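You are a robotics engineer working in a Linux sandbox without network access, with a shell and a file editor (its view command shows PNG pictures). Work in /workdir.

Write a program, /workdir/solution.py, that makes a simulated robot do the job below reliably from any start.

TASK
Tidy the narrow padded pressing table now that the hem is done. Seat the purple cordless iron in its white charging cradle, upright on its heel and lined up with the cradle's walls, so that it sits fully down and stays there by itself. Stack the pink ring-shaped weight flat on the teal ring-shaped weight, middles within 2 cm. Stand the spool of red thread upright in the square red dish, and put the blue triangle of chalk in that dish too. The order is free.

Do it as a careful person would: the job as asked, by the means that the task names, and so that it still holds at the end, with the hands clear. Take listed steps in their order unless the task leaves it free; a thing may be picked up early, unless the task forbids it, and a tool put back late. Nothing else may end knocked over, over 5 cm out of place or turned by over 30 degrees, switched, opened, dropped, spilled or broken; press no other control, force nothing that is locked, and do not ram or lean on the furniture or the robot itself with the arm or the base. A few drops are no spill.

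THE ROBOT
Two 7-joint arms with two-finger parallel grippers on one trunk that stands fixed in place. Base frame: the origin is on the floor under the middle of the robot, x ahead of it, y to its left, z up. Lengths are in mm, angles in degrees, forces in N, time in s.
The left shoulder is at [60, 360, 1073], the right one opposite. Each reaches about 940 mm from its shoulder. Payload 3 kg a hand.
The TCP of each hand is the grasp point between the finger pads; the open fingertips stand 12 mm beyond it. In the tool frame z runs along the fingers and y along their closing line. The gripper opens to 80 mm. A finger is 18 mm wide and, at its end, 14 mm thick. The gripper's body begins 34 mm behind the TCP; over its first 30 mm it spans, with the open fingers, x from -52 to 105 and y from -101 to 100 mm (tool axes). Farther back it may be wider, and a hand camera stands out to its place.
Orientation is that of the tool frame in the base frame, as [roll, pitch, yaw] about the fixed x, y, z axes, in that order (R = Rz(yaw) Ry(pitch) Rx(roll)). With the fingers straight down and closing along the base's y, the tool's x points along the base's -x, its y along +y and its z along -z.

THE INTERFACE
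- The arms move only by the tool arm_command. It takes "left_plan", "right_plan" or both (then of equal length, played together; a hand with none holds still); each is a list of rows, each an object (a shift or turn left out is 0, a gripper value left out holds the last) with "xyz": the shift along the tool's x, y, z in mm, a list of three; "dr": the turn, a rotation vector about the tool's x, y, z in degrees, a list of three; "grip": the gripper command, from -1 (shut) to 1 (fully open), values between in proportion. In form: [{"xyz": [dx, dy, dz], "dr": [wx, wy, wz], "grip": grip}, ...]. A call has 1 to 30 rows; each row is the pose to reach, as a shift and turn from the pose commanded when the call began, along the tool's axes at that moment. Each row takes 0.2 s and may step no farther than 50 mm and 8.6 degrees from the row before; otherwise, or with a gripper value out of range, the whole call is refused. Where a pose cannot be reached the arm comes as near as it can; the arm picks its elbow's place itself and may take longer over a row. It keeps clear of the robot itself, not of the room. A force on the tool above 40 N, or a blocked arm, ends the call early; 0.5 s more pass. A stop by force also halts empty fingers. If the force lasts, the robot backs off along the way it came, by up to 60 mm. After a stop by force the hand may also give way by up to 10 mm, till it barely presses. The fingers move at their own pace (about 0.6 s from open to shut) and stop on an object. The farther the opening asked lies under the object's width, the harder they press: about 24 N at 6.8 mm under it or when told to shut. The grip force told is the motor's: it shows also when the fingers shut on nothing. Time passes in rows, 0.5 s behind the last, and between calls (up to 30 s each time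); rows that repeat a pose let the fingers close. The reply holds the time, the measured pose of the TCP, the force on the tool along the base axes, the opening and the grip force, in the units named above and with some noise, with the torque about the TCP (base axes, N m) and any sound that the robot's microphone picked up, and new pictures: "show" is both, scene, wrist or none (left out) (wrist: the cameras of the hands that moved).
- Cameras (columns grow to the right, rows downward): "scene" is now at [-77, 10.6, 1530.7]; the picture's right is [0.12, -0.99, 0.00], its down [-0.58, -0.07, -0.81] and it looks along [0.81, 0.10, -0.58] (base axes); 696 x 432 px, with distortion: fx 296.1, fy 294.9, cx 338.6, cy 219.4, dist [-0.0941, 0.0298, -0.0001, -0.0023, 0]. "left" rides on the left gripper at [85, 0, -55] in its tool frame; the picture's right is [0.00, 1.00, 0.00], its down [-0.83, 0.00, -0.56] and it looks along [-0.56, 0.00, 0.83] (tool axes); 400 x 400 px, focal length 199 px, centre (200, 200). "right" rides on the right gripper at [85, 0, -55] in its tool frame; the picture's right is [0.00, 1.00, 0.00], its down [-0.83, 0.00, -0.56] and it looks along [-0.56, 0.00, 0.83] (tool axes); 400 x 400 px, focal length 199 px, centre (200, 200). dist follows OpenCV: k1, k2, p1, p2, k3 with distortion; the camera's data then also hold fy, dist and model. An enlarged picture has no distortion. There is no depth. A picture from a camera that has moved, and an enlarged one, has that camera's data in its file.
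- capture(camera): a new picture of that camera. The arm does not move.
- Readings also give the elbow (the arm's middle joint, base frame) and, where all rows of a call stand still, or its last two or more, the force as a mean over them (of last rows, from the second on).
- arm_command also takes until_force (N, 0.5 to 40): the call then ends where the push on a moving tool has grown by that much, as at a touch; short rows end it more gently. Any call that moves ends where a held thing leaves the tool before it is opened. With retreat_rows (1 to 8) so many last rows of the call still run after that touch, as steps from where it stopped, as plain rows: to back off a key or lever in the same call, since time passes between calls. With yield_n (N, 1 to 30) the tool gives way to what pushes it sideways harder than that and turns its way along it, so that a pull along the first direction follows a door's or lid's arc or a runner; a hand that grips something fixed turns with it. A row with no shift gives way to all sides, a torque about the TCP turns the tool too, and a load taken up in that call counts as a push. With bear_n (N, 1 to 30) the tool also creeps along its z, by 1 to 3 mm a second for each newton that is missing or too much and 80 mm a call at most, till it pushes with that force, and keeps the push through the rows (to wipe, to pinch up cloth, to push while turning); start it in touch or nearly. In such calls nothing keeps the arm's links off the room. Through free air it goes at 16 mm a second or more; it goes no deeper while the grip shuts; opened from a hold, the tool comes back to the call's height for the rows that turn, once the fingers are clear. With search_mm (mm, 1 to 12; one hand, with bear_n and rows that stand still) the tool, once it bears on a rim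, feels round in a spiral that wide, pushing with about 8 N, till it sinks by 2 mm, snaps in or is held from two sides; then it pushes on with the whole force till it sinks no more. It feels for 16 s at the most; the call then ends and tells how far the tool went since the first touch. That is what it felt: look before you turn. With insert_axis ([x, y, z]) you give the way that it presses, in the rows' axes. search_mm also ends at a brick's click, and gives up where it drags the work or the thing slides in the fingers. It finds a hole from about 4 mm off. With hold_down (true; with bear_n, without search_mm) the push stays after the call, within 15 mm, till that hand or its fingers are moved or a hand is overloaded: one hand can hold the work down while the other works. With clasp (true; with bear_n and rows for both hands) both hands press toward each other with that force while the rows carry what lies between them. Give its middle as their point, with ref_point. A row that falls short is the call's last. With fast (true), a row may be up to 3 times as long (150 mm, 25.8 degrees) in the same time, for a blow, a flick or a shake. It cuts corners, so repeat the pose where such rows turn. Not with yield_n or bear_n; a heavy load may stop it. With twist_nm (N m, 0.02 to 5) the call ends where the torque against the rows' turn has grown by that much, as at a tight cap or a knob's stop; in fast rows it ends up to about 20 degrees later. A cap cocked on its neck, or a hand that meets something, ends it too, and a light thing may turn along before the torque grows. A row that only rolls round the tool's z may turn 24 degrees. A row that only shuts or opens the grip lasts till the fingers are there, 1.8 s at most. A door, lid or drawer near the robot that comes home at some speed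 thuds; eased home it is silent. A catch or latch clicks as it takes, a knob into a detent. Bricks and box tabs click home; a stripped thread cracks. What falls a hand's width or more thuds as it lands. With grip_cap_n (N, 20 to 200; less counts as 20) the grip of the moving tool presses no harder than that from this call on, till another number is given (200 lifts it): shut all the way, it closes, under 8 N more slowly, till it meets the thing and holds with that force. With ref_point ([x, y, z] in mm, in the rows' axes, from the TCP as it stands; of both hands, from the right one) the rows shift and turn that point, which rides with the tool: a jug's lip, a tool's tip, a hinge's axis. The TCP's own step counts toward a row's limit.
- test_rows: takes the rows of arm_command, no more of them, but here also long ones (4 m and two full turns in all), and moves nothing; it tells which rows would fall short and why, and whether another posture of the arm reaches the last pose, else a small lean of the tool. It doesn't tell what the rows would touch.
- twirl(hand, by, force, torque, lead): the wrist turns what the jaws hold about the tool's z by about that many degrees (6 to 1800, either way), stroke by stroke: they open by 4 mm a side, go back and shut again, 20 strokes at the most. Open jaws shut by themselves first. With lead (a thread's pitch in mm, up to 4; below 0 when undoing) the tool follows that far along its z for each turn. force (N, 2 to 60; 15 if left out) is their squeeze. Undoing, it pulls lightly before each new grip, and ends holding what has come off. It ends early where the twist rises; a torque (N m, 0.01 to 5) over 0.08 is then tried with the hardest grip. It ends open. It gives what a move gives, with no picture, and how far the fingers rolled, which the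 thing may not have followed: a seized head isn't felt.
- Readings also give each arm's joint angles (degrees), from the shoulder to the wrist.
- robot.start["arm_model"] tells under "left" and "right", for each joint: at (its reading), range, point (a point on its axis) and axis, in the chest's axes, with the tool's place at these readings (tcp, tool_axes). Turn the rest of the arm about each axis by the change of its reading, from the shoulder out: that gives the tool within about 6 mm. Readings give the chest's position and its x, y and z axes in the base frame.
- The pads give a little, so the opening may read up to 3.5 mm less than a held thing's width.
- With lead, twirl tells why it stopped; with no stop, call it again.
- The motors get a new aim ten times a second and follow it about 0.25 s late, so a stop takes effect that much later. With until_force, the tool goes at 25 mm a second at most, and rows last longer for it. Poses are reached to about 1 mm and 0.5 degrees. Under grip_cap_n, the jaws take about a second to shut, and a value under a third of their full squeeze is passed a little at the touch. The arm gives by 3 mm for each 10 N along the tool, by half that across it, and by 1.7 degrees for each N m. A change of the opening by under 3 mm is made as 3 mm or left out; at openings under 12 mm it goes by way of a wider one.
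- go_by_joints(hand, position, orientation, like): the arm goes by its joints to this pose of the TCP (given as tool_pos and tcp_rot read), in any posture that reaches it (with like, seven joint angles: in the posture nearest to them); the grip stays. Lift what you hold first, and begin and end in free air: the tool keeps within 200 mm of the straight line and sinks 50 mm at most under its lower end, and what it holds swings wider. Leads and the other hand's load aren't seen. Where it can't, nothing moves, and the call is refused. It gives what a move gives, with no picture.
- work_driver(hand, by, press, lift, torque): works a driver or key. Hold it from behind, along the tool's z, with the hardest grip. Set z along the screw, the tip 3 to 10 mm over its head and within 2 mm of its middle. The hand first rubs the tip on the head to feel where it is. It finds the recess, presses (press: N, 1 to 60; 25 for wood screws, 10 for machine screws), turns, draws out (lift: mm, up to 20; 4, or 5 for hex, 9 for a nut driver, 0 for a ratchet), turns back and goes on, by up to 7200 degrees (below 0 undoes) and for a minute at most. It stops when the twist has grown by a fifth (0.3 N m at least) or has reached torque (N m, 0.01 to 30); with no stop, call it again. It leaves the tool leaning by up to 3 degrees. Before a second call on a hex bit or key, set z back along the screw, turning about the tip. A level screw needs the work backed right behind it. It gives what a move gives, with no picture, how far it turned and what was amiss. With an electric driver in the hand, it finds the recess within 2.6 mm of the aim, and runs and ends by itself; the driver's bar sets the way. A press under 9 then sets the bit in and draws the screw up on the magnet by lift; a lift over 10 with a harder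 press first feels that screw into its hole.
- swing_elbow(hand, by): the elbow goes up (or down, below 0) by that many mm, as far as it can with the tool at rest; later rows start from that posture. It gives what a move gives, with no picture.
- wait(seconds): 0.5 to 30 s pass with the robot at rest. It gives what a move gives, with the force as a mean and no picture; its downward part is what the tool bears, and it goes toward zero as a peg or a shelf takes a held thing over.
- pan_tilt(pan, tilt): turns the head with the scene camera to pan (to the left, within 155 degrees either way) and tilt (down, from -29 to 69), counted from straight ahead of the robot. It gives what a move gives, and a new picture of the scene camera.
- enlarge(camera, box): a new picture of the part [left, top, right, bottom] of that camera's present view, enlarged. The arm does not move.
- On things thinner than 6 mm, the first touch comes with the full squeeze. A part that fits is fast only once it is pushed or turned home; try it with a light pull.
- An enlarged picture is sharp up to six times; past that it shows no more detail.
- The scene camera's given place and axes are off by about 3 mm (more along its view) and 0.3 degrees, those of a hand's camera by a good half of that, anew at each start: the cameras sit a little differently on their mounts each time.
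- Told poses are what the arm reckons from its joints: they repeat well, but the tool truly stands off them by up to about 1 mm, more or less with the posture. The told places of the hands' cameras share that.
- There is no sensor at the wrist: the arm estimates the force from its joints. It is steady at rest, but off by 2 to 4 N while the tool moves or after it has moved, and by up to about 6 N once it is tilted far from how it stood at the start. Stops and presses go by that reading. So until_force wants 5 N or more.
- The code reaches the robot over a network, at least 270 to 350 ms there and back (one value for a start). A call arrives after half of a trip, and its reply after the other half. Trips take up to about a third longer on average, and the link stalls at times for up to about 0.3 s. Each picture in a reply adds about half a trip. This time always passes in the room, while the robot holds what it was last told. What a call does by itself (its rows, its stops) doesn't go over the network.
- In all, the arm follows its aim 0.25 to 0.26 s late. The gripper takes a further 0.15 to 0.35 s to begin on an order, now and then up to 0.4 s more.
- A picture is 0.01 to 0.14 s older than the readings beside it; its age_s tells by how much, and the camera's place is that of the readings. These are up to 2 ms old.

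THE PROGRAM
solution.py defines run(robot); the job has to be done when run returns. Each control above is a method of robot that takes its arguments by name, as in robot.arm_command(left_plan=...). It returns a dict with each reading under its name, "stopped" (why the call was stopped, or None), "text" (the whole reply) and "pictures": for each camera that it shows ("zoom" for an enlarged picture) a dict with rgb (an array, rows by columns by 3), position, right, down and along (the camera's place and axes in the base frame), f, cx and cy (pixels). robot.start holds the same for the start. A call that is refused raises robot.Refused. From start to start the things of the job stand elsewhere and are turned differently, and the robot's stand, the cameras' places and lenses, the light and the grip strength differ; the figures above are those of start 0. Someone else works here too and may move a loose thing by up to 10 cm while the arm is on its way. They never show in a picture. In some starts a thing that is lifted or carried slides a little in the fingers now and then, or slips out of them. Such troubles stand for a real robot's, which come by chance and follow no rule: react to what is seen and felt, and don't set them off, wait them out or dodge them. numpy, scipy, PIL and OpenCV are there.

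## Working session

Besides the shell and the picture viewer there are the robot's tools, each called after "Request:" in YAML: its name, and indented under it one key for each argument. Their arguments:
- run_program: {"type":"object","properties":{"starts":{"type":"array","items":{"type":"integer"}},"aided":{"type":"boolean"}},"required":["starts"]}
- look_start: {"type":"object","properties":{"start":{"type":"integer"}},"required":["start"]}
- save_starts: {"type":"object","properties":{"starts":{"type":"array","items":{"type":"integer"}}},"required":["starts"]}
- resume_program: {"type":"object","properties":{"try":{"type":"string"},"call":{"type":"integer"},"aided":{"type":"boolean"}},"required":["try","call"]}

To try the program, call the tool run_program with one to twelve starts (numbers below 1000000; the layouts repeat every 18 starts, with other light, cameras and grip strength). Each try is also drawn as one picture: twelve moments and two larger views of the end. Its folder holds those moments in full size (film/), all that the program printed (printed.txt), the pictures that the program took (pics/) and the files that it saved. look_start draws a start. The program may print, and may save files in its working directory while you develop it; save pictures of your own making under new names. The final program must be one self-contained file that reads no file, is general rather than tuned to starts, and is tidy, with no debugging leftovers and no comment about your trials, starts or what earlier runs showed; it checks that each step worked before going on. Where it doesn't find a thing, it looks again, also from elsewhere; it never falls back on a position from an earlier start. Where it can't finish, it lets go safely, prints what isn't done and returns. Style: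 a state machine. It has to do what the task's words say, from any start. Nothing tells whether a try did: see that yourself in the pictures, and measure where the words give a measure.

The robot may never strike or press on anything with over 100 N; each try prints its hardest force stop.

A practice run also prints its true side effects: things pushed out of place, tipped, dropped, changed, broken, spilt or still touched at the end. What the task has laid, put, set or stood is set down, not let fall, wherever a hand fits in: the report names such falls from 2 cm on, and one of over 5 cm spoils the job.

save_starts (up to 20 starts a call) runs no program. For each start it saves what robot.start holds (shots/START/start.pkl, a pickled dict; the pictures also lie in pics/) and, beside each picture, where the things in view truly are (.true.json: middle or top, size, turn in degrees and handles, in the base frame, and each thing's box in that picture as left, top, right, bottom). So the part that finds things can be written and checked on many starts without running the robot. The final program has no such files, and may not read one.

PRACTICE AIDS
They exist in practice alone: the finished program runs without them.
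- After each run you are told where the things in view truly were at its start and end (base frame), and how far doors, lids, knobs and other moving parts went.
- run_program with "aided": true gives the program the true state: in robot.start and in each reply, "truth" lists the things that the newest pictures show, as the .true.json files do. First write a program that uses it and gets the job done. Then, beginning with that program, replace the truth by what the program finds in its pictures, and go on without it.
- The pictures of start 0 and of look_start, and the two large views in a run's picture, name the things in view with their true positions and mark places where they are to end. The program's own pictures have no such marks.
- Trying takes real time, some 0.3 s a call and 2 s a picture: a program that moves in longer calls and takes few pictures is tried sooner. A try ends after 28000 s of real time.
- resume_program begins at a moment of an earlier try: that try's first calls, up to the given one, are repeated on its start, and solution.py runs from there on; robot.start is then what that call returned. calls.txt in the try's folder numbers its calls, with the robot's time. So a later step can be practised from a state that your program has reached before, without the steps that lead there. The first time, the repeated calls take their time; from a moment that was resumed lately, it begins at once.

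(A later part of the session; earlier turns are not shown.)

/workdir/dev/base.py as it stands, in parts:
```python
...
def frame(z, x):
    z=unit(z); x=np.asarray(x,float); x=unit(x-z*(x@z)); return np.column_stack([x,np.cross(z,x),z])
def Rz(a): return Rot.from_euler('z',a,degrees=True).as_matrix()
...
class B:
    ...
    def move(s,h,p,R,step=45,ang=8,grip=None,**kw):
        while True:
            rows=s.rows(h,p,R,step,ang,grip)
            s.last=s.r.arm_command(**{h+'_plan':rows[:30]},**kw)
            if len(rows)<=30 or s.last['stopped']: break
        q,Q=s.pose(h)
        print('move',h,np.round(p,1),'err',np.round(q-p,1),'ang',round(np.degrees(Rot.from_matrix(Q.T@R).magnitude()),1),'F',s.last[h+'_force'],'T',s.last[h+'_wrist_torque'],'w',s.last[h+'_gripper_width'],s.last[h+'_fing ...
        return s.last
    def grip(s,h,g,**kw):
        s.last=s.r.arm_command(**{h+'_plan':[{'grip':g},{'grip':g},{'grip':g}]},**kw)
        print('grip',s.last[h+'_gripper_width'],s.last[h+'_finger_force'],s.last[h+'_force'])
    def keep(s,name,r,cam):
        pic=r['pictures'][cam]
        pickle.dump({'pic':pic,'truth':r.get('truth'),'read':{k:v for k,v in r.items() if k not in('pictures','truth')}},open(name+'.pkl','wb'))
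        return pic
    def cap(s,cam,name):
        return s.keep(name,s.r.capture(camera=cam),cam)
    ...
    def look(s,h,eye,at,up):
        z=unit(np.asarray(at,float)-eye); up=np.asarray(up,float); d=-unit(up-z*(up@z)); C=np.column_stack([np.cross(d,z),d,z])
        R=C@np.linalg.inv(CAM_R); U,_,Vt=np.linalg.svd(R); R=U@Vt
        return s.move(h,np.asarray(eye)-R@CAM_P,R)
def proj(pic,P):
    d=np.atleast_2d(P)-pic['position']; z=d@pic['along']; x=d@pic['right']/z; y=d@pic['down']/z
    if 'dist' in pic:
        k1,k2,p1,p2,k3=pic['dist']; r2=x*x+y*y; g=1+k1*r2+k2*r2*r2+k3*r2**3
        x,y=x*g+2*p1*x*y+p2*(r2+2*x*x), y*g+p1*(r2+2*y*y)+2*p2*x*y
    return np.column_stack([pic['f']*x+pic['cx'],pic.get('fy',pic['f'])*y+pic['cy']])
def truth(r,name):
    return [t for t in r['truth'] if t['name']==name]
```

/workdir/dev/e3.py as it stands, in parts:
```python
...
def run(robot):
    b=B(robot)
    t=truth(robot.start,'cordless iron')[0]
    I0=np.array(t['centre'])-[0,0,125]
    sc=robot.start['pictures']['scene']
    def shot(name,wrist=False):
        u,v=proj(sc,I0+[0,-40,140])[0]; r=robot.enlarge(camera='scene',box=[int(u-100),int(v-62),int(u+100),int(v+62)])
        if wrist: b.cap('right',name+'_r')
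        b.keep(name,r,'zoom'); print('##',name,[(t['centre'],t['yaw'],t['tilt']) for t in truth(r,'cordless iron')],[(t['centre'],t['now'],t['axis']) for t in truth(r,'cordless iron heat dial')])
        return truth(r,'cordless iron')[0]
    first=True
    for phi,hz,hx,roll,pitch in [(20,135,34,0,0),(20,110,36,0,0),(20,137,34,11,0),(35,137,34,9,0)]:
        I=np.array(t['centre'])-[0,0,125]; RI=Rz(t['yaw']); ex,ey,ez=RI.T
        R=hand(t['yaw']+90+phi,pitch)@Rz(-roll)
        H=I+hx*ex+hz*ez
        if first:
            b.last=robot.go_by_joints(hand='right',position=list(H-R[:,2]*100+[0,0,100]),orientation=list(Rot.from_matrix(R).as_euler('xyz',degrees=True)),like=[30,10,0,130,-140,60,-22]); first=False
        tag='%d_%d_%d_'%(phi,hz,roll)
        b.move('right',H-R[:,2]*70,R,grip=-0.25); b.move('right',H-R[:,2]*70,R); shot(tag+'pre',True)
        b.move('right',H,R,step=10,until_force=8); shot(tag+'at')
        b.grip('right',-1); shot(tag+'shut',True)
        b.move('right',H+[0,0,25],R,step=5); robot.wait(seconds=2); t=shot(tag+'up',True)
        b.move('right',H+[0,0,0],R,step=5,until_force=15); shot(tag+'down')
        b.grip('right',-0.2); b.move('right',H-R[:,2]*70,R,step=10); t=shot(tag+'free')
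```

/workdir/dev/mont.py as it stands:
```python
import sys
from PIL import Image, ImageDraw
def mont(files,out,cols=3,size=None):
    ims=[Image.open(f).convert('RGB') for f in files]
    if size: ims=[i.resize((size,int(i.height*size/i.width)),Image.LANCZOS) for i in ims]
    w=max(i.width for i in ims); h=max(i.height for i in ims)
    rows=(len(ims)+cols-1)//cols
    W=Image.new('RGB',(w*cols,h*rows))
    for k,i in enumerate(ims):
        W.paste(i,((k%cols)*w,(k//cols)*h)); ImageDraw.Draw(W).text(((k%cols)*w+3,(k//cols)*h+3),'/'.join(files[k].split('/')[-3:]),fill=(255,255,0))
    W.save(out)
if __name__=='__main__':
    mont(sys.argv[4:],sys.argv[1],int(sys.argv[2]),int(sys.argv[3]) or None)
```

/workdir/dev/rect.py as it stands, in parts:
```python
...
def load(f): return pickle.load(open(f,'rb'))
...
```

Request:
run_program:
  starts: [3]
  aided: true

```text
start 3: the program crashed; ended at 0 s after 1 calls; force stops 0; side effects: none; picture: runs/004_start3/film.png
truly, at the start (base frame, mm): cordless iron middle [594.0, -89.0, 1022.0], turned -89.0 degrees; iron charging base top [791.0, 19.0, 927.0], turned -89.0 degrees; pattern weight middle [500.0, 85.0, 904.0], turned -25.0 degrees; pattern weight middle [614.0, 31.0, 904.0], turned -178.0 degrees; thread spool middle [433.0, -68.0, 923.0], turned 56.0 degrees; red sorting dish middle [325.0, -29.0, 909.0], turned 101.0 degrees; tailors chalk middle [346.0, 95.0, 901.0], turned -17.0 degrees; door magnet middle [826.0, -432.0, 1240.0], turned -89.0 degrees; cordless iron heat dial middle [594.0, -104.0, 982.0], turned to 0.0 degrees (shut 0.0, open 180.0); iron charging base middle [791.0, 19.0, 919.0], turned -89.0 degrees; thimble middle [325.0, -133.0, 909.0], turned -89.0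 degrees; left locker left door middle [833.0, -454.0, 825.0], turned to 0.0 degrees (shut 0.0, open 100.0)
truly, at the end (base frame, mm): cordless iron middle [594.0, -89.0, 1022.0], turned -89.0 degrees; iron charging base top [791.0, 19.0, 927.0], turned -89.0 degrees; pattern weight middle [500.0, 85.0, 904.0], turned -25.0 degrees; pattern weight middle [614.0, 31.0, 904.0], turned -178.0 degrees; thread spool middle [433.0, -68.0, 923.0], turned 56.0 degrees; red sorting dish middle [325.0, -29.0, 909.0], turned 101.0 degrees; tailors chalk middle [346.0, 95.0, 901.0], turned -17.0 degrees; door magnet middle [826.0, -432.0, 1240.0], turned -89.0 degrees; cordless iron heat dial middle [594.0, -104.0, 982.0], turned to 0.0 degrees (shut 0.0, open 180.0); iron charging base middle [791.0, 19.0, 919.0], turned -89.0 degrees; thimble middle [325.0, -133.0, 909.0], turned -89.0 degrees; left locker left door middle [833.0, -454.0, 825.0], turned to 0.0 degrees (shut 0.0, open 100.0)
truly, parts that move: cordless iron heat dial turns from 0 (shut) to 180 (open) degrees: 0 at the start, 0 to 0 on the way, 0 at the end; left locker left door turns from 0 (shut) to 100 (open) degrees: 0 at the start, 0 to 0 on the way, 0 at the end
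<frozen runpy>:88: UserWarning: Gimbal lock detected. Setting third angle to zero since it is not possible to uniquely determine all angles.
Traceback (most recent call last):
  File "solution.py", line 72, in run
    b.last=robot.go_by_joints(hand='right',position=list(H-R[:,2]*100+[0,0,100]),orientation=list(Rot.from_matrix(R).as_euler('xyz',degrees=True)),like=[30,10,0,130,-140,60,-22]); first=False
           ~~~~~~~~~~~~~~~~~~^^^^^^^^^^^^^^^^^^^^^^^^^^^^^^^^^^^^^^^^^^^^^^^^^^^^^^^^^^^^^^^^^^^^^^^^^^^^^^^^^^^^^^^^^^^^^^^^^^^^^^^^^^^^^^^^^^^^^^^^^^^^^^^^^^^^^^^^^^^^^^^^^^^^^
Refused: it found no way there; nothing moved
```

```bash
cd /workdir && sed -i 's/\[(20,135,34,0,0),(20,110,36,0,0),(20,137,34,11,0),(35,137,34,9,0)\]/[(45,149,31,0,0),(45,153,30,0,10),(60,152,30,0,0),(60,155,30,0,20)]/; s/like=\[30,10,0,130,-140,60,-22\]/like=[25,5,-5,140,146,57,20]/; s/grip=-0.25/grip=-0.15/' dev/e3.py && cat dev/base.py dev/e3.py > solution.py
```

```text
(no output)
```

Request:
run_program:
  starts: [3]
  aided: true

```text
start 3: the program ran to its end; ended at 99 s after 73 calls; force stops 0; side effects: none; picture: runs/005_start3/film.png
truly, at the start (base frame, mm): cordless iron middle [594.0, -89.0, 1022.0], turned -89.0 degrees; iron charging base top [791.0, 19.0, 927.0], turned -89.0 degrees; pattern weight middle [500.0, 85.0, 904.0], turned -25.0 degrees; pattern weight middle [614.0, 31.0, 904.0], turned -178.0 degrees; thread spool middle [433.0, -68.0, 923.0], turned 56.0 degrees; red sorting dish middle [325.0, -29.0, 909.0], turned 101.0 degrees; tailors chalk middle [346.0, 95.0, 901.0], turned -17.0 degrees; door magnet middle [826.0, -432.0, 1240.0], turned -89.0 degrees; cordless iron heat dial middle [594.0, -104.0, 982.0],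 turned to 0.0 degrees (shut 0.0, open 180.0); iron charging base middle [791.0, 19.0, 919.0], turned -89.0 degrees; thimble middle [325.0, -133.0, 909.0], turned -89.0 degrees; left locker left door middle [833.0, -454.0, 825.0], turned to 0.0 degrees (shut 0.0, open 100.0)
truly, at the end (base frame, mm): cordless iron middle [661.0, 93.0, 954.0], turned 25.0 degrees; iron charging base top [791.0, 19.0, 927.0], turned -89.0 degrees; pattern weight middle [500.0, 85.0, 904.0], turned -25.0 degrees; pattern weight middle [614.0, 31.0, 904.0], turned -177.0 degrees; thread spool middle [433.0, -68.0, 923.0], turned 56.0 degrees; red sorting dish middle [325.0, -29.0, 909.0], turned 101.0 degrees; tailors chalk middle [346.0, 95.0, 901.0], turned -17.0 degrees; cordless iron heat dial middle [655.0, 55.0, 973.0], turned to 0.0 degrees (shut 0.0, open 180.0); iron charging base middle [791.0, 19.0, 919.0], turned -89.0 degrees; drop-leaf table middle [722.0, -17.0, 463.0], turned -89.0 degrees; iron base cord middle [1010.0, -116.0, 898.0]; thimble middle [325.0, -133.0, 909.0], turned -89.0 degrees
truly, parts that move: cordless iron heat dial turns from 0 (shut) to 180 (open) degrees: 0 at the start, 0 to 0 on the way, 0 at the end; left locker left door turns from 0 (shut) to 100 (open) degrees: 0 at the start, 0 to 0 on the way, 0 at the end
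se now lies on the row's line, as far along as the tool got
## 60_152_0_down [([639.0, -61.0, 1034.0], -79.0, 32)] [([632.0, -93.0, 1006.0], 0.0, [-0.18, 0.89, -0.43])]
grip 31.8 0.0 [2.6, -1.6, -0.6]
move right [ 623.9 -153.6 1049. ] err [-0.1 -0.9 -0.1] ang 0.0 F [1.4, -1.1, -0.4] T [-0.27, 0.07, -0.08] w 31.8 0.0 q [4.9, 11.3, -1.6, 129.9, 108.0, 76.6, 36.6] None
## 60_152_0_free [([661.0, 93.0, 954.0], 25.0, 96)] [([655.0, 55.0, 973.0], 0.0, [-0.15, -0.07, -0.99])]
move right [ 753.7   99.9 1007.9] err [ -85.3 -146.5   20.4] ang 60.9 F [2.7, -0.6, -2.0] T [0.48, 0.11, -0.23] w 34.9 0.1 q [9.0, 40.6, 0.8, 83.6, 74.2, 96.6, 49.2] stopped in row 8 (right hand): the arm was blocked (hand on something outside); the commanded pose is now the measured one
move right [ 753.7   99.9 1007.9] err [ -81.4 -138.5   19.9] ang 58.5 F [3.2, -0.4, -1.9] T [0.39, 0.06, -0.05] w 34.9 0.0 q [9.4, 43.3, 1.0, 79.0, 72.6, 98.1, 50.7] stopped in row 2 (right hand): the arm was blocked; the commanded pose is now the measured one
## 60_155_0_pre [([661.0, 93.0, 954.0], 25.0, 96)] [([655.0, 55.0, 973.0], 0.0, [-0.15, -0.07, -0.99])]
move right [688.2 105.7 984. ] err [ -26.4 -140.4   43.6] ang 58.4 F [3.2, -0.2, -2.5] T [0.59, 0.05, -0.02] w 34.9 0.0 q [9.8, 41.3, 1.2, 82.3, 72.7, 97.1, 49.6] stopped in row 1 (right hand): the arm was blocked (hand on something outside); the commanded pose is now the measured one
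## 60_155_0_at [([661.0, 93.0, 954.0], 25.0, 96)] [([655.0, 55.0, 973.0], 0.0, [-0.15, -0.07, -0.99])]
grip 0.0 24.3 [3.5, 0.0, -2.6]
## 60_155_0_shut [([661.0, 93.0, 954.0], 25.0, 96)] [([655.0, 55.0, 973.0], 0.0, [-0.15, -0.07, -0.99])]
move right [ 688.2  105.7 1009. ] err [-17.7 -89.8  12.2] ang 37.6 F [3.0, 0.3, -1.9] T [0.5, 0.08, -0.44] w 0.0 24.7 q [13.0, 75.0, 7.0, 24.1, 62.6, 117.2, 68.0] None
## 60_155_0_up [([661.0, 93.0, 954.0], 25.0, 96)] [([655.0, 55.0, 973.0], 0.0, [-0.15, -0.07, -0.99])]
move right [688.2 105.7 984. ] err [-17.2 -90.5  36.9] ang 37.7 F [2.8, 0.5, -2.8] T [0.56, 0.06, -0.44] w 0.0 24.6 q [13.0, 75.0, 7.0, 24.2, 62.6, 117.1, 68.0] None
## 60_155_0_down [([661.0, 93.0, 954.0], 25.0, 96)] [([655.0, 55.0, 973.0], 0.0, [-0.15, -0.07, -0.99])]
grip 32.0 0.1 [2.9, 0.1, -2.5]
move right [ 753.7   99.9 1007.9] err [-82.7 -84.7  13. ] ang 37.7 F [2.7, 0.1, -2.5] T [0.55, 0.04, -0.47] w 32.0 0.1 q [13.0, 75.0, 7.0, 24.2, 62.6, 117.1, 68.0] None
## 60_155_0_free [([661.0, 93.0, 954.0], 25.0, 96)] [([655.0, 55.0, 973.0], 0.0, [-0.15, -0.07, -0.99])]
```

```bash
cd /workdir && grep -E "^(##|grip|move)" runs/005_start3/printed.txt | cut -c1-190 | head -48; P=runs/005_start3/pics;  Z=($(ls $P/*zoom.png)); R=($(ls $P/0[0-9][1-9]_right.png $P/0[1-9]0_right.png | sort)); python3 dev/mont.py /tmp/a.png 4 500 ${Z[2]} ${Z[3]} ${Z[9]} ${Z[15]} ${R[1]} ${R[2]} ${R[5]} ${R[8]}
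```

```text
move right [ 545.9 -170.3 1046. ] err [ 0.4 -0.2 -0.3] ang 0.1 F [1.1, -2.6, -1.6] T [-0.3, -0.24, -0.14] w 34.0 0.0 q [10.2, -7.6, 0.9, 153.1, 139.6, 62.3, 21.6] None
move right [ 545.9 -170.3 1046. ] err [-0.4  0.  -0.1] ang 0.1 F [1.9, -2.9, -1.7] T [-0.28, -0.17, -0.09] w 34.0 0.1 q [10.2, -7.8, 1.0, 153.2, 139.7, 62.2, 21.5] None
## 45_149_0_pre [([594.0, -89.0, 1022.0], -89.0, 0)] [([594.0, -104.0, 982.0], 0.0, [-0.03, 1.0, 0.0])]
move right [ 594.5 -120.  1046. ] err [-0.3 -0.6  0. ] ang 0.2 F [1.6, -4.2, -1.3] T [-0.3, -0.1, 0.19] w 33.8 0.0 q [12.9, 1.3, 3.9, 141.9, 144.9, 58.4, 19.9] None
## 45_149_0_at [([602.0, -80.0, 1023.0], -86.0, 1)] [([603.0, -95.0, 983.0], 0.0, [-0.06, 1.0, -0.02])]
grip 0.0 24.3 [1.1, -1.8, -0.5]
## 45_149_0_shut [([614.0, -64.0, 1022.0], -97.0, 0)] [([612.0, -79.0, 982.0], 0.0, [0.12, 0.99, 0.0])]
move right [ 594.5 -120.  1071. ] err [0.3 0.3 0.2] ang 0.3 F [2.3, -2.3, -1.4] T [-0.29, -0.16, -0.09] w 0.0 24.1 q [13.2, -1.9, 4.3, 141.3, 144.8, 55.0, 22.0] None
## 45_149_0_up [([614.0, -64.0, 1022.0], -97.0, 0)] [([612.0, -79.0, 982.0], 0.0, [0.12, 0.99, 0.0])]
move right [ 594.5 -120.  1046. ] err [ 0.2 -0.   0.2] ang 0.2 F [2.2, -2.2, -0.1] T [-0.19, 0.12, -0.08] w 0.0 24.1 q [12.8, 1.4, 4.0, 141.8, 144.9, 58.4, 19.9] None
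## 45_149_0_down [([614.0, -64.0, 1022.0], -97.0, 0)] [([612.0, -79.0, 982.0], 0.0, [0.12, 0.99, 0.0])]
grip 32.0 0.1 [1.5, -1.3, 0.4]
move right [ 545.9 -170.3 1046. ] err [-0.3 -0.4  0.4] ang 0.1 F [2.6, -1.1, -0.9] T [-0.38, 0.14, 0.04] w 32.0 0.0 q [10.0, -7.8, 1.1, 153.2, 139.6, 62.2, 21.6] None
## 45_149_0_free [([614.0, -64.0, 1022.0], -97.0, 0)] [([612.0, -79.0, 982.0], 0.0, [0.12, 0.99, 0.0])]
move right [ 556.  -136.2 1062.2] err [ 0.4  0.2 -0.4] ang 0.1 F [1.2, -1.5, 0.1] T [-0.34, 0.22, -0.11] w 35.0 0.2 q [14.1, -9.8, 7.4, 145.7, 153.2, 39.0, 19.8] None
move right [ 556.  -136.2 1062.2] err [ 0.4  0.1 -0.4] ang 0.1 F [1.1, -1.6, 0.2] T [-0.34, 0.24, -0.1] w 35.0 0.2 q [14.1, -9.8, 7.3, 145.7, 153.2, 39.0, 19.8] None
## 45_153_0_pre [([614.0, -64.0, 1022.0], -97.0, 0)] [([612.0, -79.0, 982.0], 0.0, [0.12, 0.99, 0.0])]
move right [ 610.3  -93.8 1050. ] err [-0.9 -0.8  1.4] ang 0.1 F [-2.8, -6.1, 4.0] T [-0.3, 0.0, 0.08] w 34.9 0.0 q [14.9, 1.8, 8.8, 133.7, 156.5, 37.5, 16.3] None
## 45_153_0_at [([630.0, -56.0, 1022.0], -91.0, 0)] [([630.0, -71.0, 982.0], 0.0, [0.01, 1.0, 0.0])]
grip 0.0 23.3 [1.1, -2.8, 0.2]
## 45_153_0_shut [([633.0, -57.0, 1022.0], -87.0, 0)] [([634.0, -72.0, 982.0], 0.0, [-0.06, 1.0, 0.0])]
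move right [ 610.3  -93.8 1075. ] err [ 0.4  0.1 -0.4] ang 0.2 F [0.4, -4.1, -1.4] T [-0.42, 0.16, -0.18] w 0.0 22.9 q [15.0, -0.3, 9.0, 132.5, 155.0, 34.5, 18.7] None
## 45_153_0_up [([638.0, -58.0, 1023.0], -81.0, 1)] [([640.0, -73.0, 983.0], 0.0, [-0.16, 0.99, -0.01])]
move right [ 610.3  -93.8 1050. ] err [-0.1  0.3  0.1] ang 0.6 F [1.7, -2.7, 0.5] T [-0.28, 0.32, 0.13] w 0.0 23.2 q [14.9, 2.1, 8.9, 133.7, 157.6, 37.9, 15.1] None
## 45_153_0_down [([641.0, -58.0, 1022.0], -79.0, 0)] [([644.0, -72.0, 982.0], 0.0, [-0.19, 0.98, 0.0])]
grip 32.0 0.0 [1.4, -2.7, 0.4]
move right [ 556.  -136.2 1062.2] err [ 0.9 -0.3  0.2] ang 0.2 F [1.8, -2.1, -0.8] T [-0.3, -0.04, 0.0] w 32.0 0.1 q [13.9, -9.9, 7.4, 145.8, 152.6, 39.4, 20.2] None
## 45_153_0_free [([641.0, -58.0, 1022.0], -79.0, 0)] [([644.0, -72.0, 982.0], 0.0, [-0.19, 0.98, 0.0])]
move right [ 623.9 -153.6 1049. ] err [-0.9  0.1  0.3] ang 0.4 F [2.6, -1.8, -1.6] T [0.03, 0.14, 0.05] w 35.0 0.1 q [5.7, 11.3, -2.4, 129.8, 107.7, 76.6, 37.2] None
move right [ 623.9 -153.6 1049. ] err [ 0.4 -0.6 -0.4] ang 0.3 F [2.4, -2.4, -1.4] T [-0.08, 0.1, -0.09] w 35.0 0.0 q [5.8, 11.3, -2.3, 129.8, 107.9, 76.4, 37.1] None
## 60_152_0_pre [([641.0, -58.0, 1022.0], -79.0, 0)] [([644.0, -72.0, 982.0], 0.0, [-0.19, 0.98, 0.0])]
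move right [ 646.7  -87.4 1049. ] err [ 0.4  0.1 -1.3] ang 0.3 F [2.0, -3.1, -2.8] T [0.08, -0.22, -0.1] w 34.9 0.1 q [9.9, 15.7, 1.6, 123.3, 113.9, 70.0, 36.5] None
## 60_152_0_at [([643.0, -49.0, 1023.0], -78.0, 1)] [([646.0, -65.0, 983.0], 0.0, [-0.2, 0.98, -0.02])]
grip 22.3 31.4 [1.8, -2.1, -2.1]
## 60_152_0_shut [([645.0, -49.0, 1024.0], -82.0, 3)] [([646.0, -64.0, 984.0], 0.0, [-0.14, 0.99, 0.0])]
move right [ 646.7  -87.4 1074. ] err [-0.  -0.3  0. ] ang 0.6 F [2.0, -1.5, -11.6] T [-0.28, -0.24, -0.14] w 21.9 30.9 q [9.8, 13.0, 1.7, 123.3, 112.9, 69.4, 39.9] None
## 60_152_0_up [([639.0, -62.0, 1037.0], -79.0, 32)] [([631.0, -93.0, 1010.0], 0.0, [-0.18, 0.89, -0.42])]
move right [ 646.7  -87.4 1049. ] err [ 0.9  0.6 21.4] ang 0.8 F [3.0, -1.2, -7.6] T [-0.24, -0.1, -0.06] w 21.8 30.7 q [9.7, 13.6, 1.9, 123.2, 113.2, 69.8, 39.4] stopped in row 4 (right han
## 60_152_0_down [([639.0, -61.0, 1034.0], -79.0, 32)] [([632.0, -93.0, 1006.0], 0.0, [-0.18, 0.89, -0.43])]
grip 31.8 0.0 [2.6, -1.6, -0.6]
move right [ 623.9 -153.6 1049. ] err [-0.1 -0.9 -0.1] ang 0.0 F [1.4, -1.1, -0.4] T [-0.27, 0.07, -0.08] w 31.8 0.0 q [4.9, 11.3, -1.6, 129.9, 108.0, 76.6, 36.6] None
## 60_152_0_free [([661.0, 93.0, 954.0], 25.0, 96)] [([655.0, 55.0, 973.0], 0.0, [-0.15, -0.07, -0.99])]
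move right [ 753.7   99.9 1007.9] err [ -85.3 -146.5   20.4] ang 60.9 F [2.7, -0.6, -2.0] T [0.48, 0.11, -0.23] w 34.9 0.1 q [9.0, 40.6, 0.8, 83.6, 74.2, 96.6, 49.2] stopped in row 8 (right 
move right [ 753.7   99.9 1007.9] err [ -81.4 -138.5   19.9] ang 58.5 F [3.2, -0.4, -1.9] T [0.39, 0.06, -0.05] w 34.9 0.0 q [9.4, 43.3, 1.0, 79.0, 72.6, 98.1, 50.7] stopped in row 2 (right 
## 60_155_0_pre [([661.0, 93.0, 954.0], 25.0, 96)] [([655.0, 55.0, 973.0], 0.0, [-0.15, -0.07, -0.99])]
move right [688.2 105.7 984. ] err [ -26.4 -140.4   43.6] ang 58.4 F [3.2, -0.2, -2.5] T [0.59, 0.05, -0.02] w 34.9 0.0 q [9.8, 41.3, 1.2, 82.3, 72.7, 97.1, 49.6] stopped in row 1 (right han
## 60_155_0_at [([661.0, 93.0, 954.0], 25.0, 96)] [([655.0, 55.0, 973.0], 0.0, [-0.15, -0.07, -0.99])]
grip 0.0 24.3 [3.5, 0.0, -2.6]
```

View /tmp/a.png

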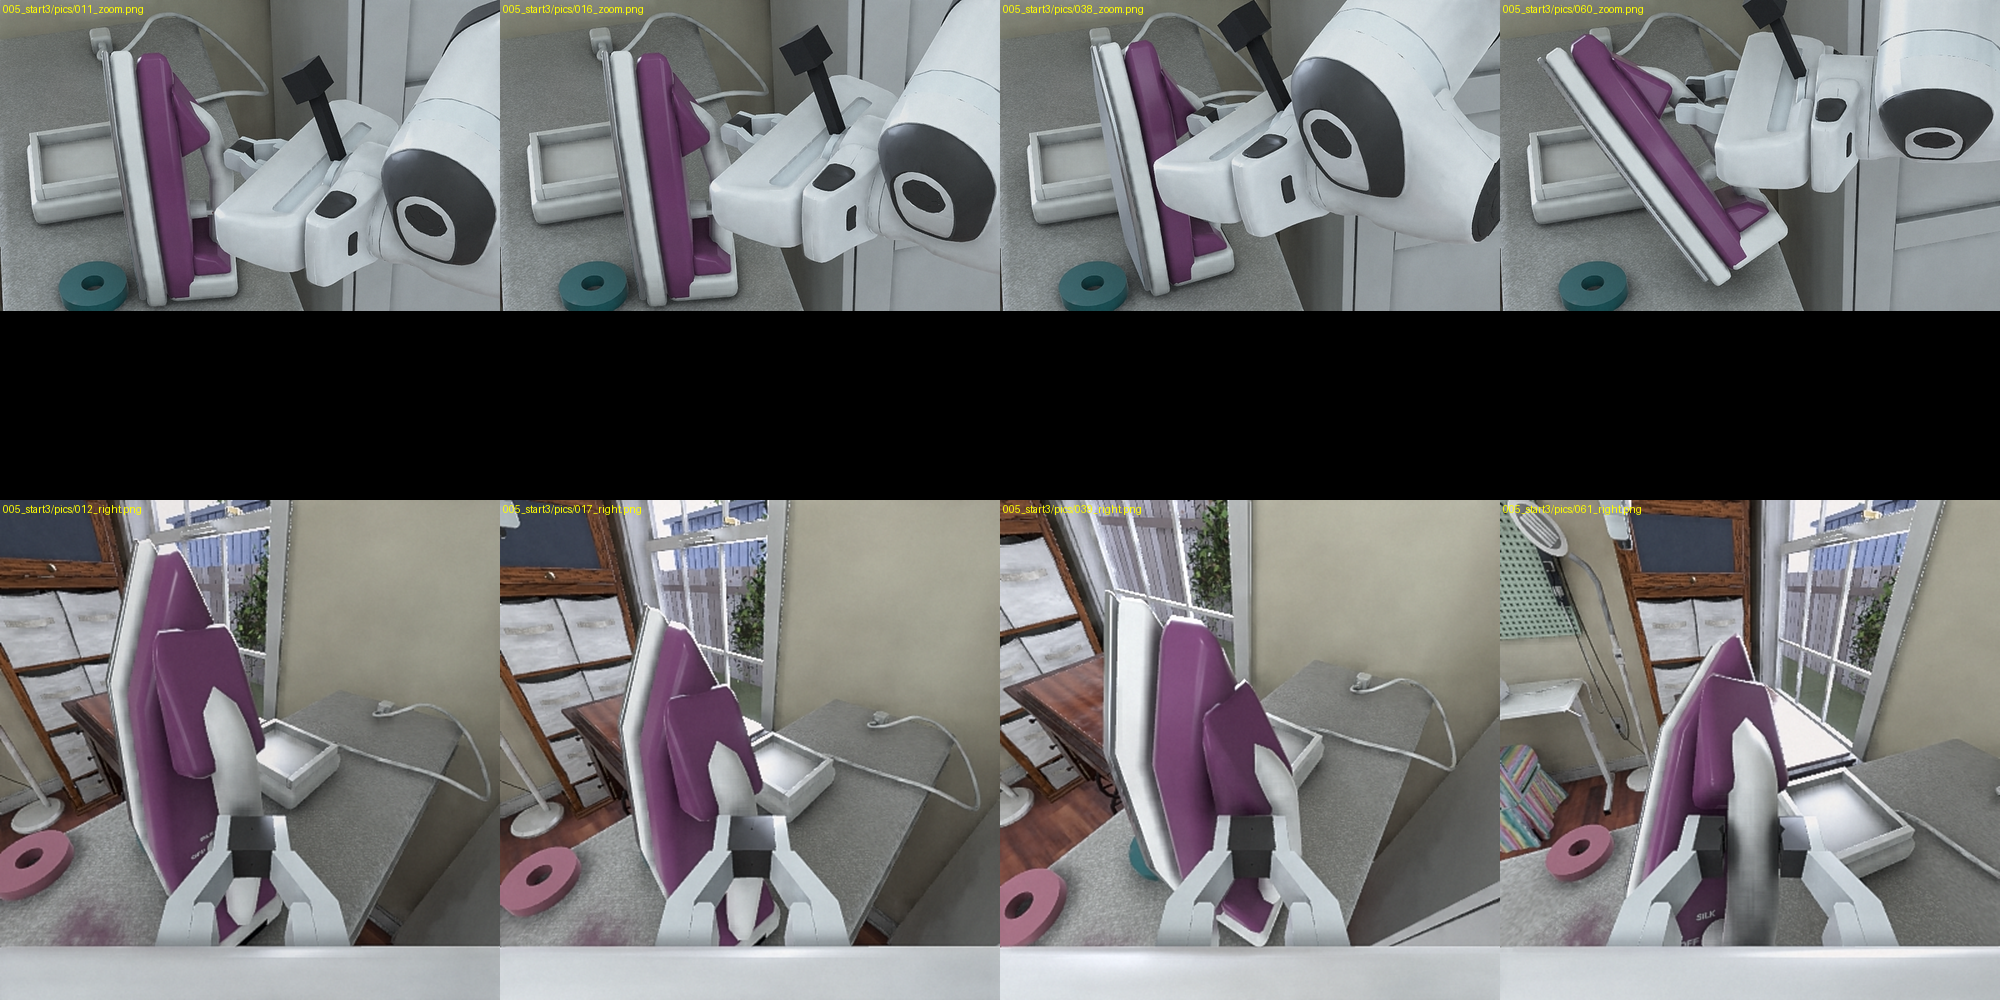

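```bash
cd /workdir && cat > dev/e4.py <<'EOF'
def hand(yaw,pitch,up=True):
    z=Rz(yaw)@np.array([np.cos(np.radians(pitch)),0,-np.sin(np.radians(pitch))]); return frame(z,[0,0,1 if up else -1])
def run(robot):
    b=B(robot)
    t=truth(robot.start,'cordless iron')[0]
    c=[q for q in truth(robot.start,'iron charging base') if 'top' in q][0]
    I=np.array(t['centre'])-[0,0,125]; RI=Rz(t['yaw']); ex,ey,ez=RI.T
    C=np.array(c['top'])
    sc=robot.start['pictures']['scene']
    def shot(name,wrist=False):
        u,v=proj(sc,I+[80,40,100])[0]; r=robot.enlarge(camera='scene',box=[int(u-100),int(v-62),int(u+100),int(v+62)])
        b.keep(name+'_s',r,'zoom')
        r=robot.capture(camera='left'); b.keep(name+'_l',r,'left')
        if wrist: b.cap('right',name+'_r')
        print('##',name,[(t['centre'],t['yaw'],t['tilt']) for t in truth(r,'cordless iron')],[(t['centre'],t['now'],t['axis']) for t in truth(r,'cordless iron heat dial')])
    R=hand(t['yaw']+90,8)
    G=-23*ex-16*ey+128*ez
    H=I+G
    b.look('left',np.array([I[0]+60,I[1]+360,1120.]),I+[100,40,60],[0,0,-1])
    b.last=robot.go_by_joints(hand='right',position=list(H-R[:,2]*100+[0,0,100]),orientation=list(Rot.from_matrix(R).as_euler('xyz',degrees=True)),like=[30,10,0,130,-135,56,-22])
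    b.move('right',H-R[:,2]*70,R,grip=0.6); b.move('right',H-R[:,2]*70,R); shot('pre',True)
    b.move('right',H,R,step=10,until_force=8); shot('at',True)
    b.grip('right',-1); shot('shut',True)
    b.move('right',H+[0,0,25],R,step=5); robot.wait(seconds=2); shot('up',True)
    b.move('right',H+[0,0,55],R,step=10)
    b.move('right',C+G+[0,0,25],R,step=20); b.move('right',C+G+[0,0,25],R); shot('over',True)
    b.move('right',C+G+[0,0,-3],R,step=3,until_force=12); shot('down',True)
    b.grip('right',0.6); shot('open'); b.move('right',C+G-R[:,2]*70,R,step=10); shot('free',True)
EOF
cat dev/base.py dev/e4.py > solution.py
```

```text
(no output)
```

Request:
run_program:
  starts: [3,0]
  aided: true

```text
start 3: the program ran to its end; ended at 47 s after 37 calls; force stops 0; side effects: none; picture: runs/006_start3/film.png
truly, at the start (base frame, mm): cordless iron middle [594.0, -89.0, 1022.0], turned -89.0 degrees; iron charging base top [791.0, 19.0, 927.0], turned -89.0 degrees; pattern weight middle [500.0, 85.0, 904.0], turned -25.0 degrees; pattern weight middle [614.0, 31.0, 904.0], turned -178.0 degrees; thread spool middle [433.0, -68.0, 923.0], turned 56.0 degrees; red sorting dish middle [325.0, -29.0, 909.0], turned 101.0 degrees; tailors chalk middle [346.0, 95.0, 901.0], turned -17.0 degrees; door magnet middle [826.0, -432.0, 1240.0], turned -89.0 degrees; cordless iron heat dial middle [594.0, -104.0, 982.0], turned to 0.0 degrees (shut 0.0, open 180.0); iron charging base middle [791.0, 19.0, 919.0], turned -89.0 degrees; thimble middle [325.0, -133.0, 909.0], turned -89.0 degrees; left locker left door middle [833.0, -454.0, 825.0], turned to 0.0 degrees (shut 0.0, open 100.0)
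truly, at the end (base frame, mm): cordless iron middle [792.0, 17.0, 1052.0], turned -88.0 degrees; pattern weight middle [500.0, 85.0, 904.0], turned -25.0 degrees; pattern weight middle [614.0, 31.0, 904.0], turned -178.0 degrees; thread spool middle [433.0, -68.0, 923.0], turned 56.0 degrees; red sorting dish middle [325.0, -29.0, 909.0], turned 101.0 degrees; tailors chalk middle [346.0, 95.0, 901.0], turned -17.0 degrees; cordless iron heat dial middle [793.0, 2.0, 1012.0], turned to 0.0 degrees (shut 0.0, open 180.0); iron charging base middle [791.0, 19.0, 919.0], turned -89.0 degrees; left leaf's pull-out prop middle [662.0, -9.0, 834.0], slid to 0.0 (shut 0.0, open 160.0); right leaf's pull-out prop middle [783.0, -26.0, 834.0], slid to 0.0 (shut 0.0, open 160.0); drop-leaf table middle [722.0, -17.0, 463.0], turned -89.0 degrees; iron base cord middle [1010.0, -116.0, 898.0]; iron base plug middle [1092.0, -13.0, 910.0], turned -88.0 degrees; thimble middle [325.0, -133.0, 909.0], turned -89.0 degrees
truly, parts that move: cordless iron heat dial turns from 0 (shut) to 180 (open) degrees: 0 at the start, 0 to 0 on the way, 0 at the end; left locker left door turns from 0 (shut) to 100 (open) degrees: 0 at the start, 0 to 0 on the way, 0 at the end; left leaf's pull-out prop slides from 0 (shut) to 160 (open) mm: 0 at the start, 0 to 0 on the way, 0 at the end; right leaf's pull-out prop slides from 0 (shut) to 160 (open) mm: 0 at the start, 0 to 0 on the way, 0 at the end
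right [ 508.3  -67.5 1034.7] err [ 0.2 -0.8 -0.2] ang 0.1 F [1.4, -1.9, 0.6] T [-0.63, 0.26, 0.07] w 63.9 0.1 q [49.2, -4.8, -5.2, 147.6, -126.4, 57.1, -29.7] None
move right [ 508.3  -67.5 1034.7] err [ 0.4  0.3 -0.1] ang 0.0 F [1.8, -2.1, 0.1] T [-0.58, 0.19, 0.13] w 63.9 0.0 q [49.2, -4.8, -5.2, 147.5, -126.2, 56.9, -29.9] None
## pre [([594.0, -89.0, 1022.0], -89.0, 0)] [([594.0, -104.0, 982.0], 0.0, [-0.03, 1.0, 0.0])]
move right [ 577.6  -66.3 1025. ] err [-0.5 -0.1  0.7] ang 0.0 F [0.4, -1.2, 1.1] T [-0.53, 0.05, 0.1] w 63.9 0.0 q [45.4, 4.4, -7.9, 137.3, -132.1, 52.6, -27.2] None
## at [([594.0, -89.0, 1022.0], -88.0, 0)] [([595.0, -104.0, 982.0], 0.0, [-0.04, 1.0, 0.0])]
grip 54.1 31.4 [0.6, -1.3, 0.3]
## shut [([594.0, -89.0, 1022.0], -88.0, 0)] [([595.0, -103.0, 982.0], 0.0, [-0.03, 1.0, 0.0])]
move right [ 577.6  -66.3 1050. ] err [-0.3  0.2 -0.6] ang 0.5 F [1.4, -1.9, -9.7] T [-0.65, 0.14, 0.04] w 54.1 30.8 q [45.0, 1.4, -7.9, 136.9, -130.6, 50.1, -30.3] None
## up [([595.0, -88.0, 1046.0], -88.0, 0)] [([595.0, -102.0, 1006.0], 0.0, [-0.03, 1.0, 0.0])]
move right [ 577.6  -66.3 1080. ] err [ 0.4 -0.2  0.1] ang 0.2 F [0.8, -1.0, -10.6] T [-0.45, 0.13, -0.05] w 54.1 31.4 q [44.6, -1.9, -7.9, 136.5, -128.9, 48.1, -34.4] None
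move right [ 774.6   41.7 1080. ] err [ 0.2 -0.8  1.2] ang 0.2 F [0.7, -1.8, -9.4] T [-0.63, 0.22, 0.08] w 54.1 30.9 q [40.4, 33.9, -10.2, 86.5, -118.1, 33.9, -46.3] None
move right [ 774.6   41.7 1080. ] err [-0.3  0.4 -0.1] ang 0.2 F [1.4, -1.8, -9.4] T [-0.45, 0.28, 0.17] w 54.1 31.5 q [40.5, 34.1, -10.2, 86.4, -118.0, 34.1, -46.3] None
## over [([791.0, 20.0, 1077.0], -88.0, 0)] [([792.0, 5.0, 1037.0], 0.0, [-0.03, 1.0, 0.0])]
move right [ 774.6   41.7 1052. ] err [ 0.5 -0.3  5.1] ang 0.4 F [2.3, -2.6, -2.9] T [-0.48, -0.03, 0.09] w 54.1 30.7 q [40.5, 35.8, -10.1, 86.6, -120.1, 35.1, -42.9] stopped in row 10 (right hand): the force on the tool changed by as much as was asked; the commanded pose now lies on the row's line, as far along as the tool got
## down [([792.0, 20.0, 1054.0], -89.0, 0)] [([792.0, 5.0, 1014.0], 0.0, [-0.03, 1.0, 0.01])]
grip 64.1 0.1 [1.9, -1.8, 0.2]
## open [([792.0, 17.0, 1052.0], -88.0, 0)] [([793.0, 2.0, 1012.0], 0.0, [-0.04, 1.0, 0.0])]
move right [ 705.3   40.5 1064.7] err [-0.2  0.9  0.5] ang 0.4 F [2.3, -1.3, 0.5] T [-0.65, 0.13, 0.03] w 64.1 0.0 q [45.2, 25.3, -9.5, 102.0, -120.7, 41.5, -41.2] None
## free [([792.0, 17.0, 1052.0], -88.0, 0)] [([793.0, 2.0, 1012.0], 0.0, [-0.04, 1.0, 0.0])]

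start 0: the program ran to its end; ended at 45 s after 37 calls; force stops 0; side effects: none; picture: runs/006_start0/film.png
truly, at the start (base frame, mm): cordless iron middle [677.0, -66.0, 1022.0], turned -91.0 degrees; iron charging base top [879.0, 32.0, 927.0], turned -91.0 degrees; pattern weight middle [561.0, 80.0, 904.0], turned -91.0 degrees; pattern weight middle [712.0, 105.0, 904.0], turned 83.0 degrees; thread spool middle [599.0, -84.0, 923.0], turned 6.0 degrees; red sorting dish middle [434.0, 25.0, 909.0], turned 125.0 degrees; tailors chalk middle [547.0, -8.0, 901.0], turned -161.0 degrees; cordless iron heat dial middle [677.0, -81.0, 982.0], turned to 0.0 degrees (shut 0.0, open 180.0); thimble middle [406.0, -96.0, 909.0], turned -91.0 degrees
truly, at the end (base frame, mm): cordless iron middle [880.0, 33.0, 1052.0], turned -92.0 degrees; pattern weight middle [561.0, 80.0, 904.0], turned -91.0 degrees; pattern weight middle [712.0, 105.0, 904.0], turned 83.0 degrees; thread spool middle [599.0, -84.0, 923.0], turned 6.0 degrees; red sorting dish middle [434.0, 25.0, 909.0], turned 125.0 degrees; tailors chalk middle [547.0, -8.0, 901.0], turned -161.0 degrees; cordless iron heat dial middle [879.0, 18.0, 1012.0], turned to 0.0 degrees (shut 0.0, open 180.0); iron charging base middle [879.0, 32.0, 919.0], turned -91.0 degrees; left leaf's pull-out prop middle [749.0, 11.0, 834.0], slid to 0.0 (shut 0.0, open 160.0); right leaf's pull-out prop middle [868.0, -12.0, 834.0], slid to 0.0 (shut 0.0, open 160.0); drop-leaf table middle [809.0, -1.0, 463.0], turned -91.0 degrees; iron base cord middle [1091.0, -114.0, 898.0]; iron base plug middle [1178.0, -15.0, 910.0], turned -91.0 degrees; thimble middle [406.0, -96.0, 909.0],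 turned -91.0 degrees
truly, parts that move: cordless iron heat dial turns from 0 (shut) to 180 (open) degrees: 0 at the start, 0 to 0 on the way, 0 at the end; left leaf's pull-out prop slides from 0 (shut) to 160 (open) mm: 0 at the start, 0 to 0 on the way, 0 at the end; right leaf's pull-out prop slides from 0 (shut) to 160 (open) mm: 0 at the start, 0 to 0 on the way, 0 at the end
move left [ 749.5  193.8 1112.9] err [-0.   0.4  0.4] ang 0.4 F [-0.6, -0.4, 1.2] T [0.0, -0.04, 0.14] w 80.0 0.0 q [-2.2, 24.1, 11.6, 84.2, 25.3, 66.3, -84.2] None
move right [ 592.1  -41.5 1034.7] err [ 0.1 -0.5  0.2] ang 0.3 F [1.1, -1.8, 1.1] T [-0.08, 0.02, 0.35] w 64.0 0.0 q [20.4, 7.8, 19.3, 132.2, -127.6, 54.9, -33.0] None
move right [ 592.1  -41.5 1034.7] err [-0.1  0.5  0.2] ang 0.3 F [1.6, -1.0, 1.1] T [-0.03, 0.12, 0.19] w 64.0 0.1 q [20.4, 7.8, 19.3, 132.1, -127.4, 54.8, -33.2] None
## pre [([677.0, -66.0, 1022.0], -91.0, 0)] [([677.0, -81.0, 982.0], 0.0, [0.02, 1.0, 0.0])]
move right [ 661.4  -42.7 1025. ] err [-0.2 -0.2  0.3] ang 0.2 F [1.7, -1.8, 0.7] T [0.0, 0.08, 0.42] w 64.0 0.1 q [18.3, 16.9, 16.7, 121.2, -132.5, 52.3, -34.2] None
## at [([677.0, -66.0, 1022.0], -91.0, 0)] [([677.0, -81.0, 982.0], 0.0, [0.02, 1.0, 0.0])]
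grip 54.1 24.4 [1.4, -3.9, 2.1]
## shut [([677.0, -64.0, 1022.0], -91.0, 0)] [([677.0, -79.0, 982.0], 0.0, [0.02, 1.0, -0.01])]
move right [ 661.4  -42.7 1050. ] err [-0.1  0.4 -0.9] ang 0.1 F [1.7, -0.4, -8.2] T [0.12, 0.24, 0.34] w 54.1 24.2 q [18.0, 14.4, 16.7, 120.9, -130.6, 49.9, -36.2] None
## up [([678.0, -64.0, 1046.0], -91.0, 0)] [([677.0, -79.0, 1006.0], 0.0, [0.03, 1.0, 0.0])]
move right [ 661.4  -42.7 1080. ] err [ 0.1 -0.5  0.7] ang 0.2 F [1.3, -3.1, -9.5] T [0.14, 0.13, 0.5] w 54.1 24.7 q [17.6, 11.3, 16.6, 120.3, -128.5, 47.3, -39.0] None
move right [ 863.4   55.3 1080. ] err [-0.4  0.6 -1.1] ang 0.1 F [2.1, -1.8, -9.7] T [0.11, 0.22, 0.24] w 54.1 24.2 q [19.3, 53.9, 19.2, 58.3, -119.3, 38.4, -67.9] None
move right [ 863.4   55.3 1080. ] err [0.3 0.  0.4] ang 0.1 F [2.7, -1.8, -10.5] T [0.15, 0.11, 0.29] w 54.1 24.1 q [19.1, 54.0, 19.4, 57.9, -118.7, 38.1, -68.4] None
## over [([880.0, 34.0, 1077.0], -91.0, 0)] [([879.0, 19.0, 1037.0], 0.0, [0.03, 1.0, 0.0])]
move right [ 863.4   55.3 1052. ] err [ 0.7 -0.7  3.5] ang 0.1 F [1.6, -3.2, -2.8] T [0.09, -0.03, 0.55] w 54.1 23.7 q [19.9, 55.4, 18.1, 58.2, -121.0, 38.5, -65.1] None
## down [([880.0, 33.0, 1052.0], -91.0, 0)] [([879.0, 18.0, 1012.0], 0.0, [0.03, 1.0, 0.0])]
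grip 63.8 0.1 [1.2, -2.0, 0.9]
## open [([880.0, 33.0, 1052.0], -91.0, 0)] [([879.0, 18.0, 1012.0], 0.0, [0.03, 1.0, 0.0])]
move right [ 794.1   56.5 1064.7] err [-0.3 -0.4 -3.3] ang 0.1 F [0.8, -1.4, 0.7] T [-0.04, 0.02, 0.37] w 64.0 0.0 q [21.4, 40.7, 16.7, 80.9, -123.3, 44.6, -54.9] None
## free [([880.0, 33.0, 1052.0], -92.0, 0)] [([879.0, 18.0, 1012.0], 0.0, [0.03, 1.0, 0.0])]
```

```bash
cd /workdir && cat > dev/pk.py <<'EOF'
import sys,pickle
from PIL import Image, ImageDraw
out,cols,size,D=sys.argv[1],int(sys.argv[2]),int(sys.argv[3]),sys.argv[4]
ims=[]
for n in sys.argv[5:]:
    i=Image.fromarray(pickle.load(open(f'{D}/{n}.pkl','rb'))['pic']['rgb']); i=i.resize((size,int(i.height*size/i.width)),Image.LANCZOS); ImageDraw.Draw(i).text((3,3),n,fill=(255,255,0)); ims.append(i)
h=max(i.height for i in ims); W=Image.new('RGB',(size*cols,h*((len(ims)+cols-1)//cols)))
for k,i in enumerate(ims): W.paste(i,((k%cols)*size,(k//cols)*h))
W.save(out)
EOF
python3 dev/pk.py /tmp/a.png 4 480 runs/006_start3 pre_s shut_s over_s free_s pre_r shut_r over_r free_r pre_l shut_l over_l free_l
```

```text
(no output)
```

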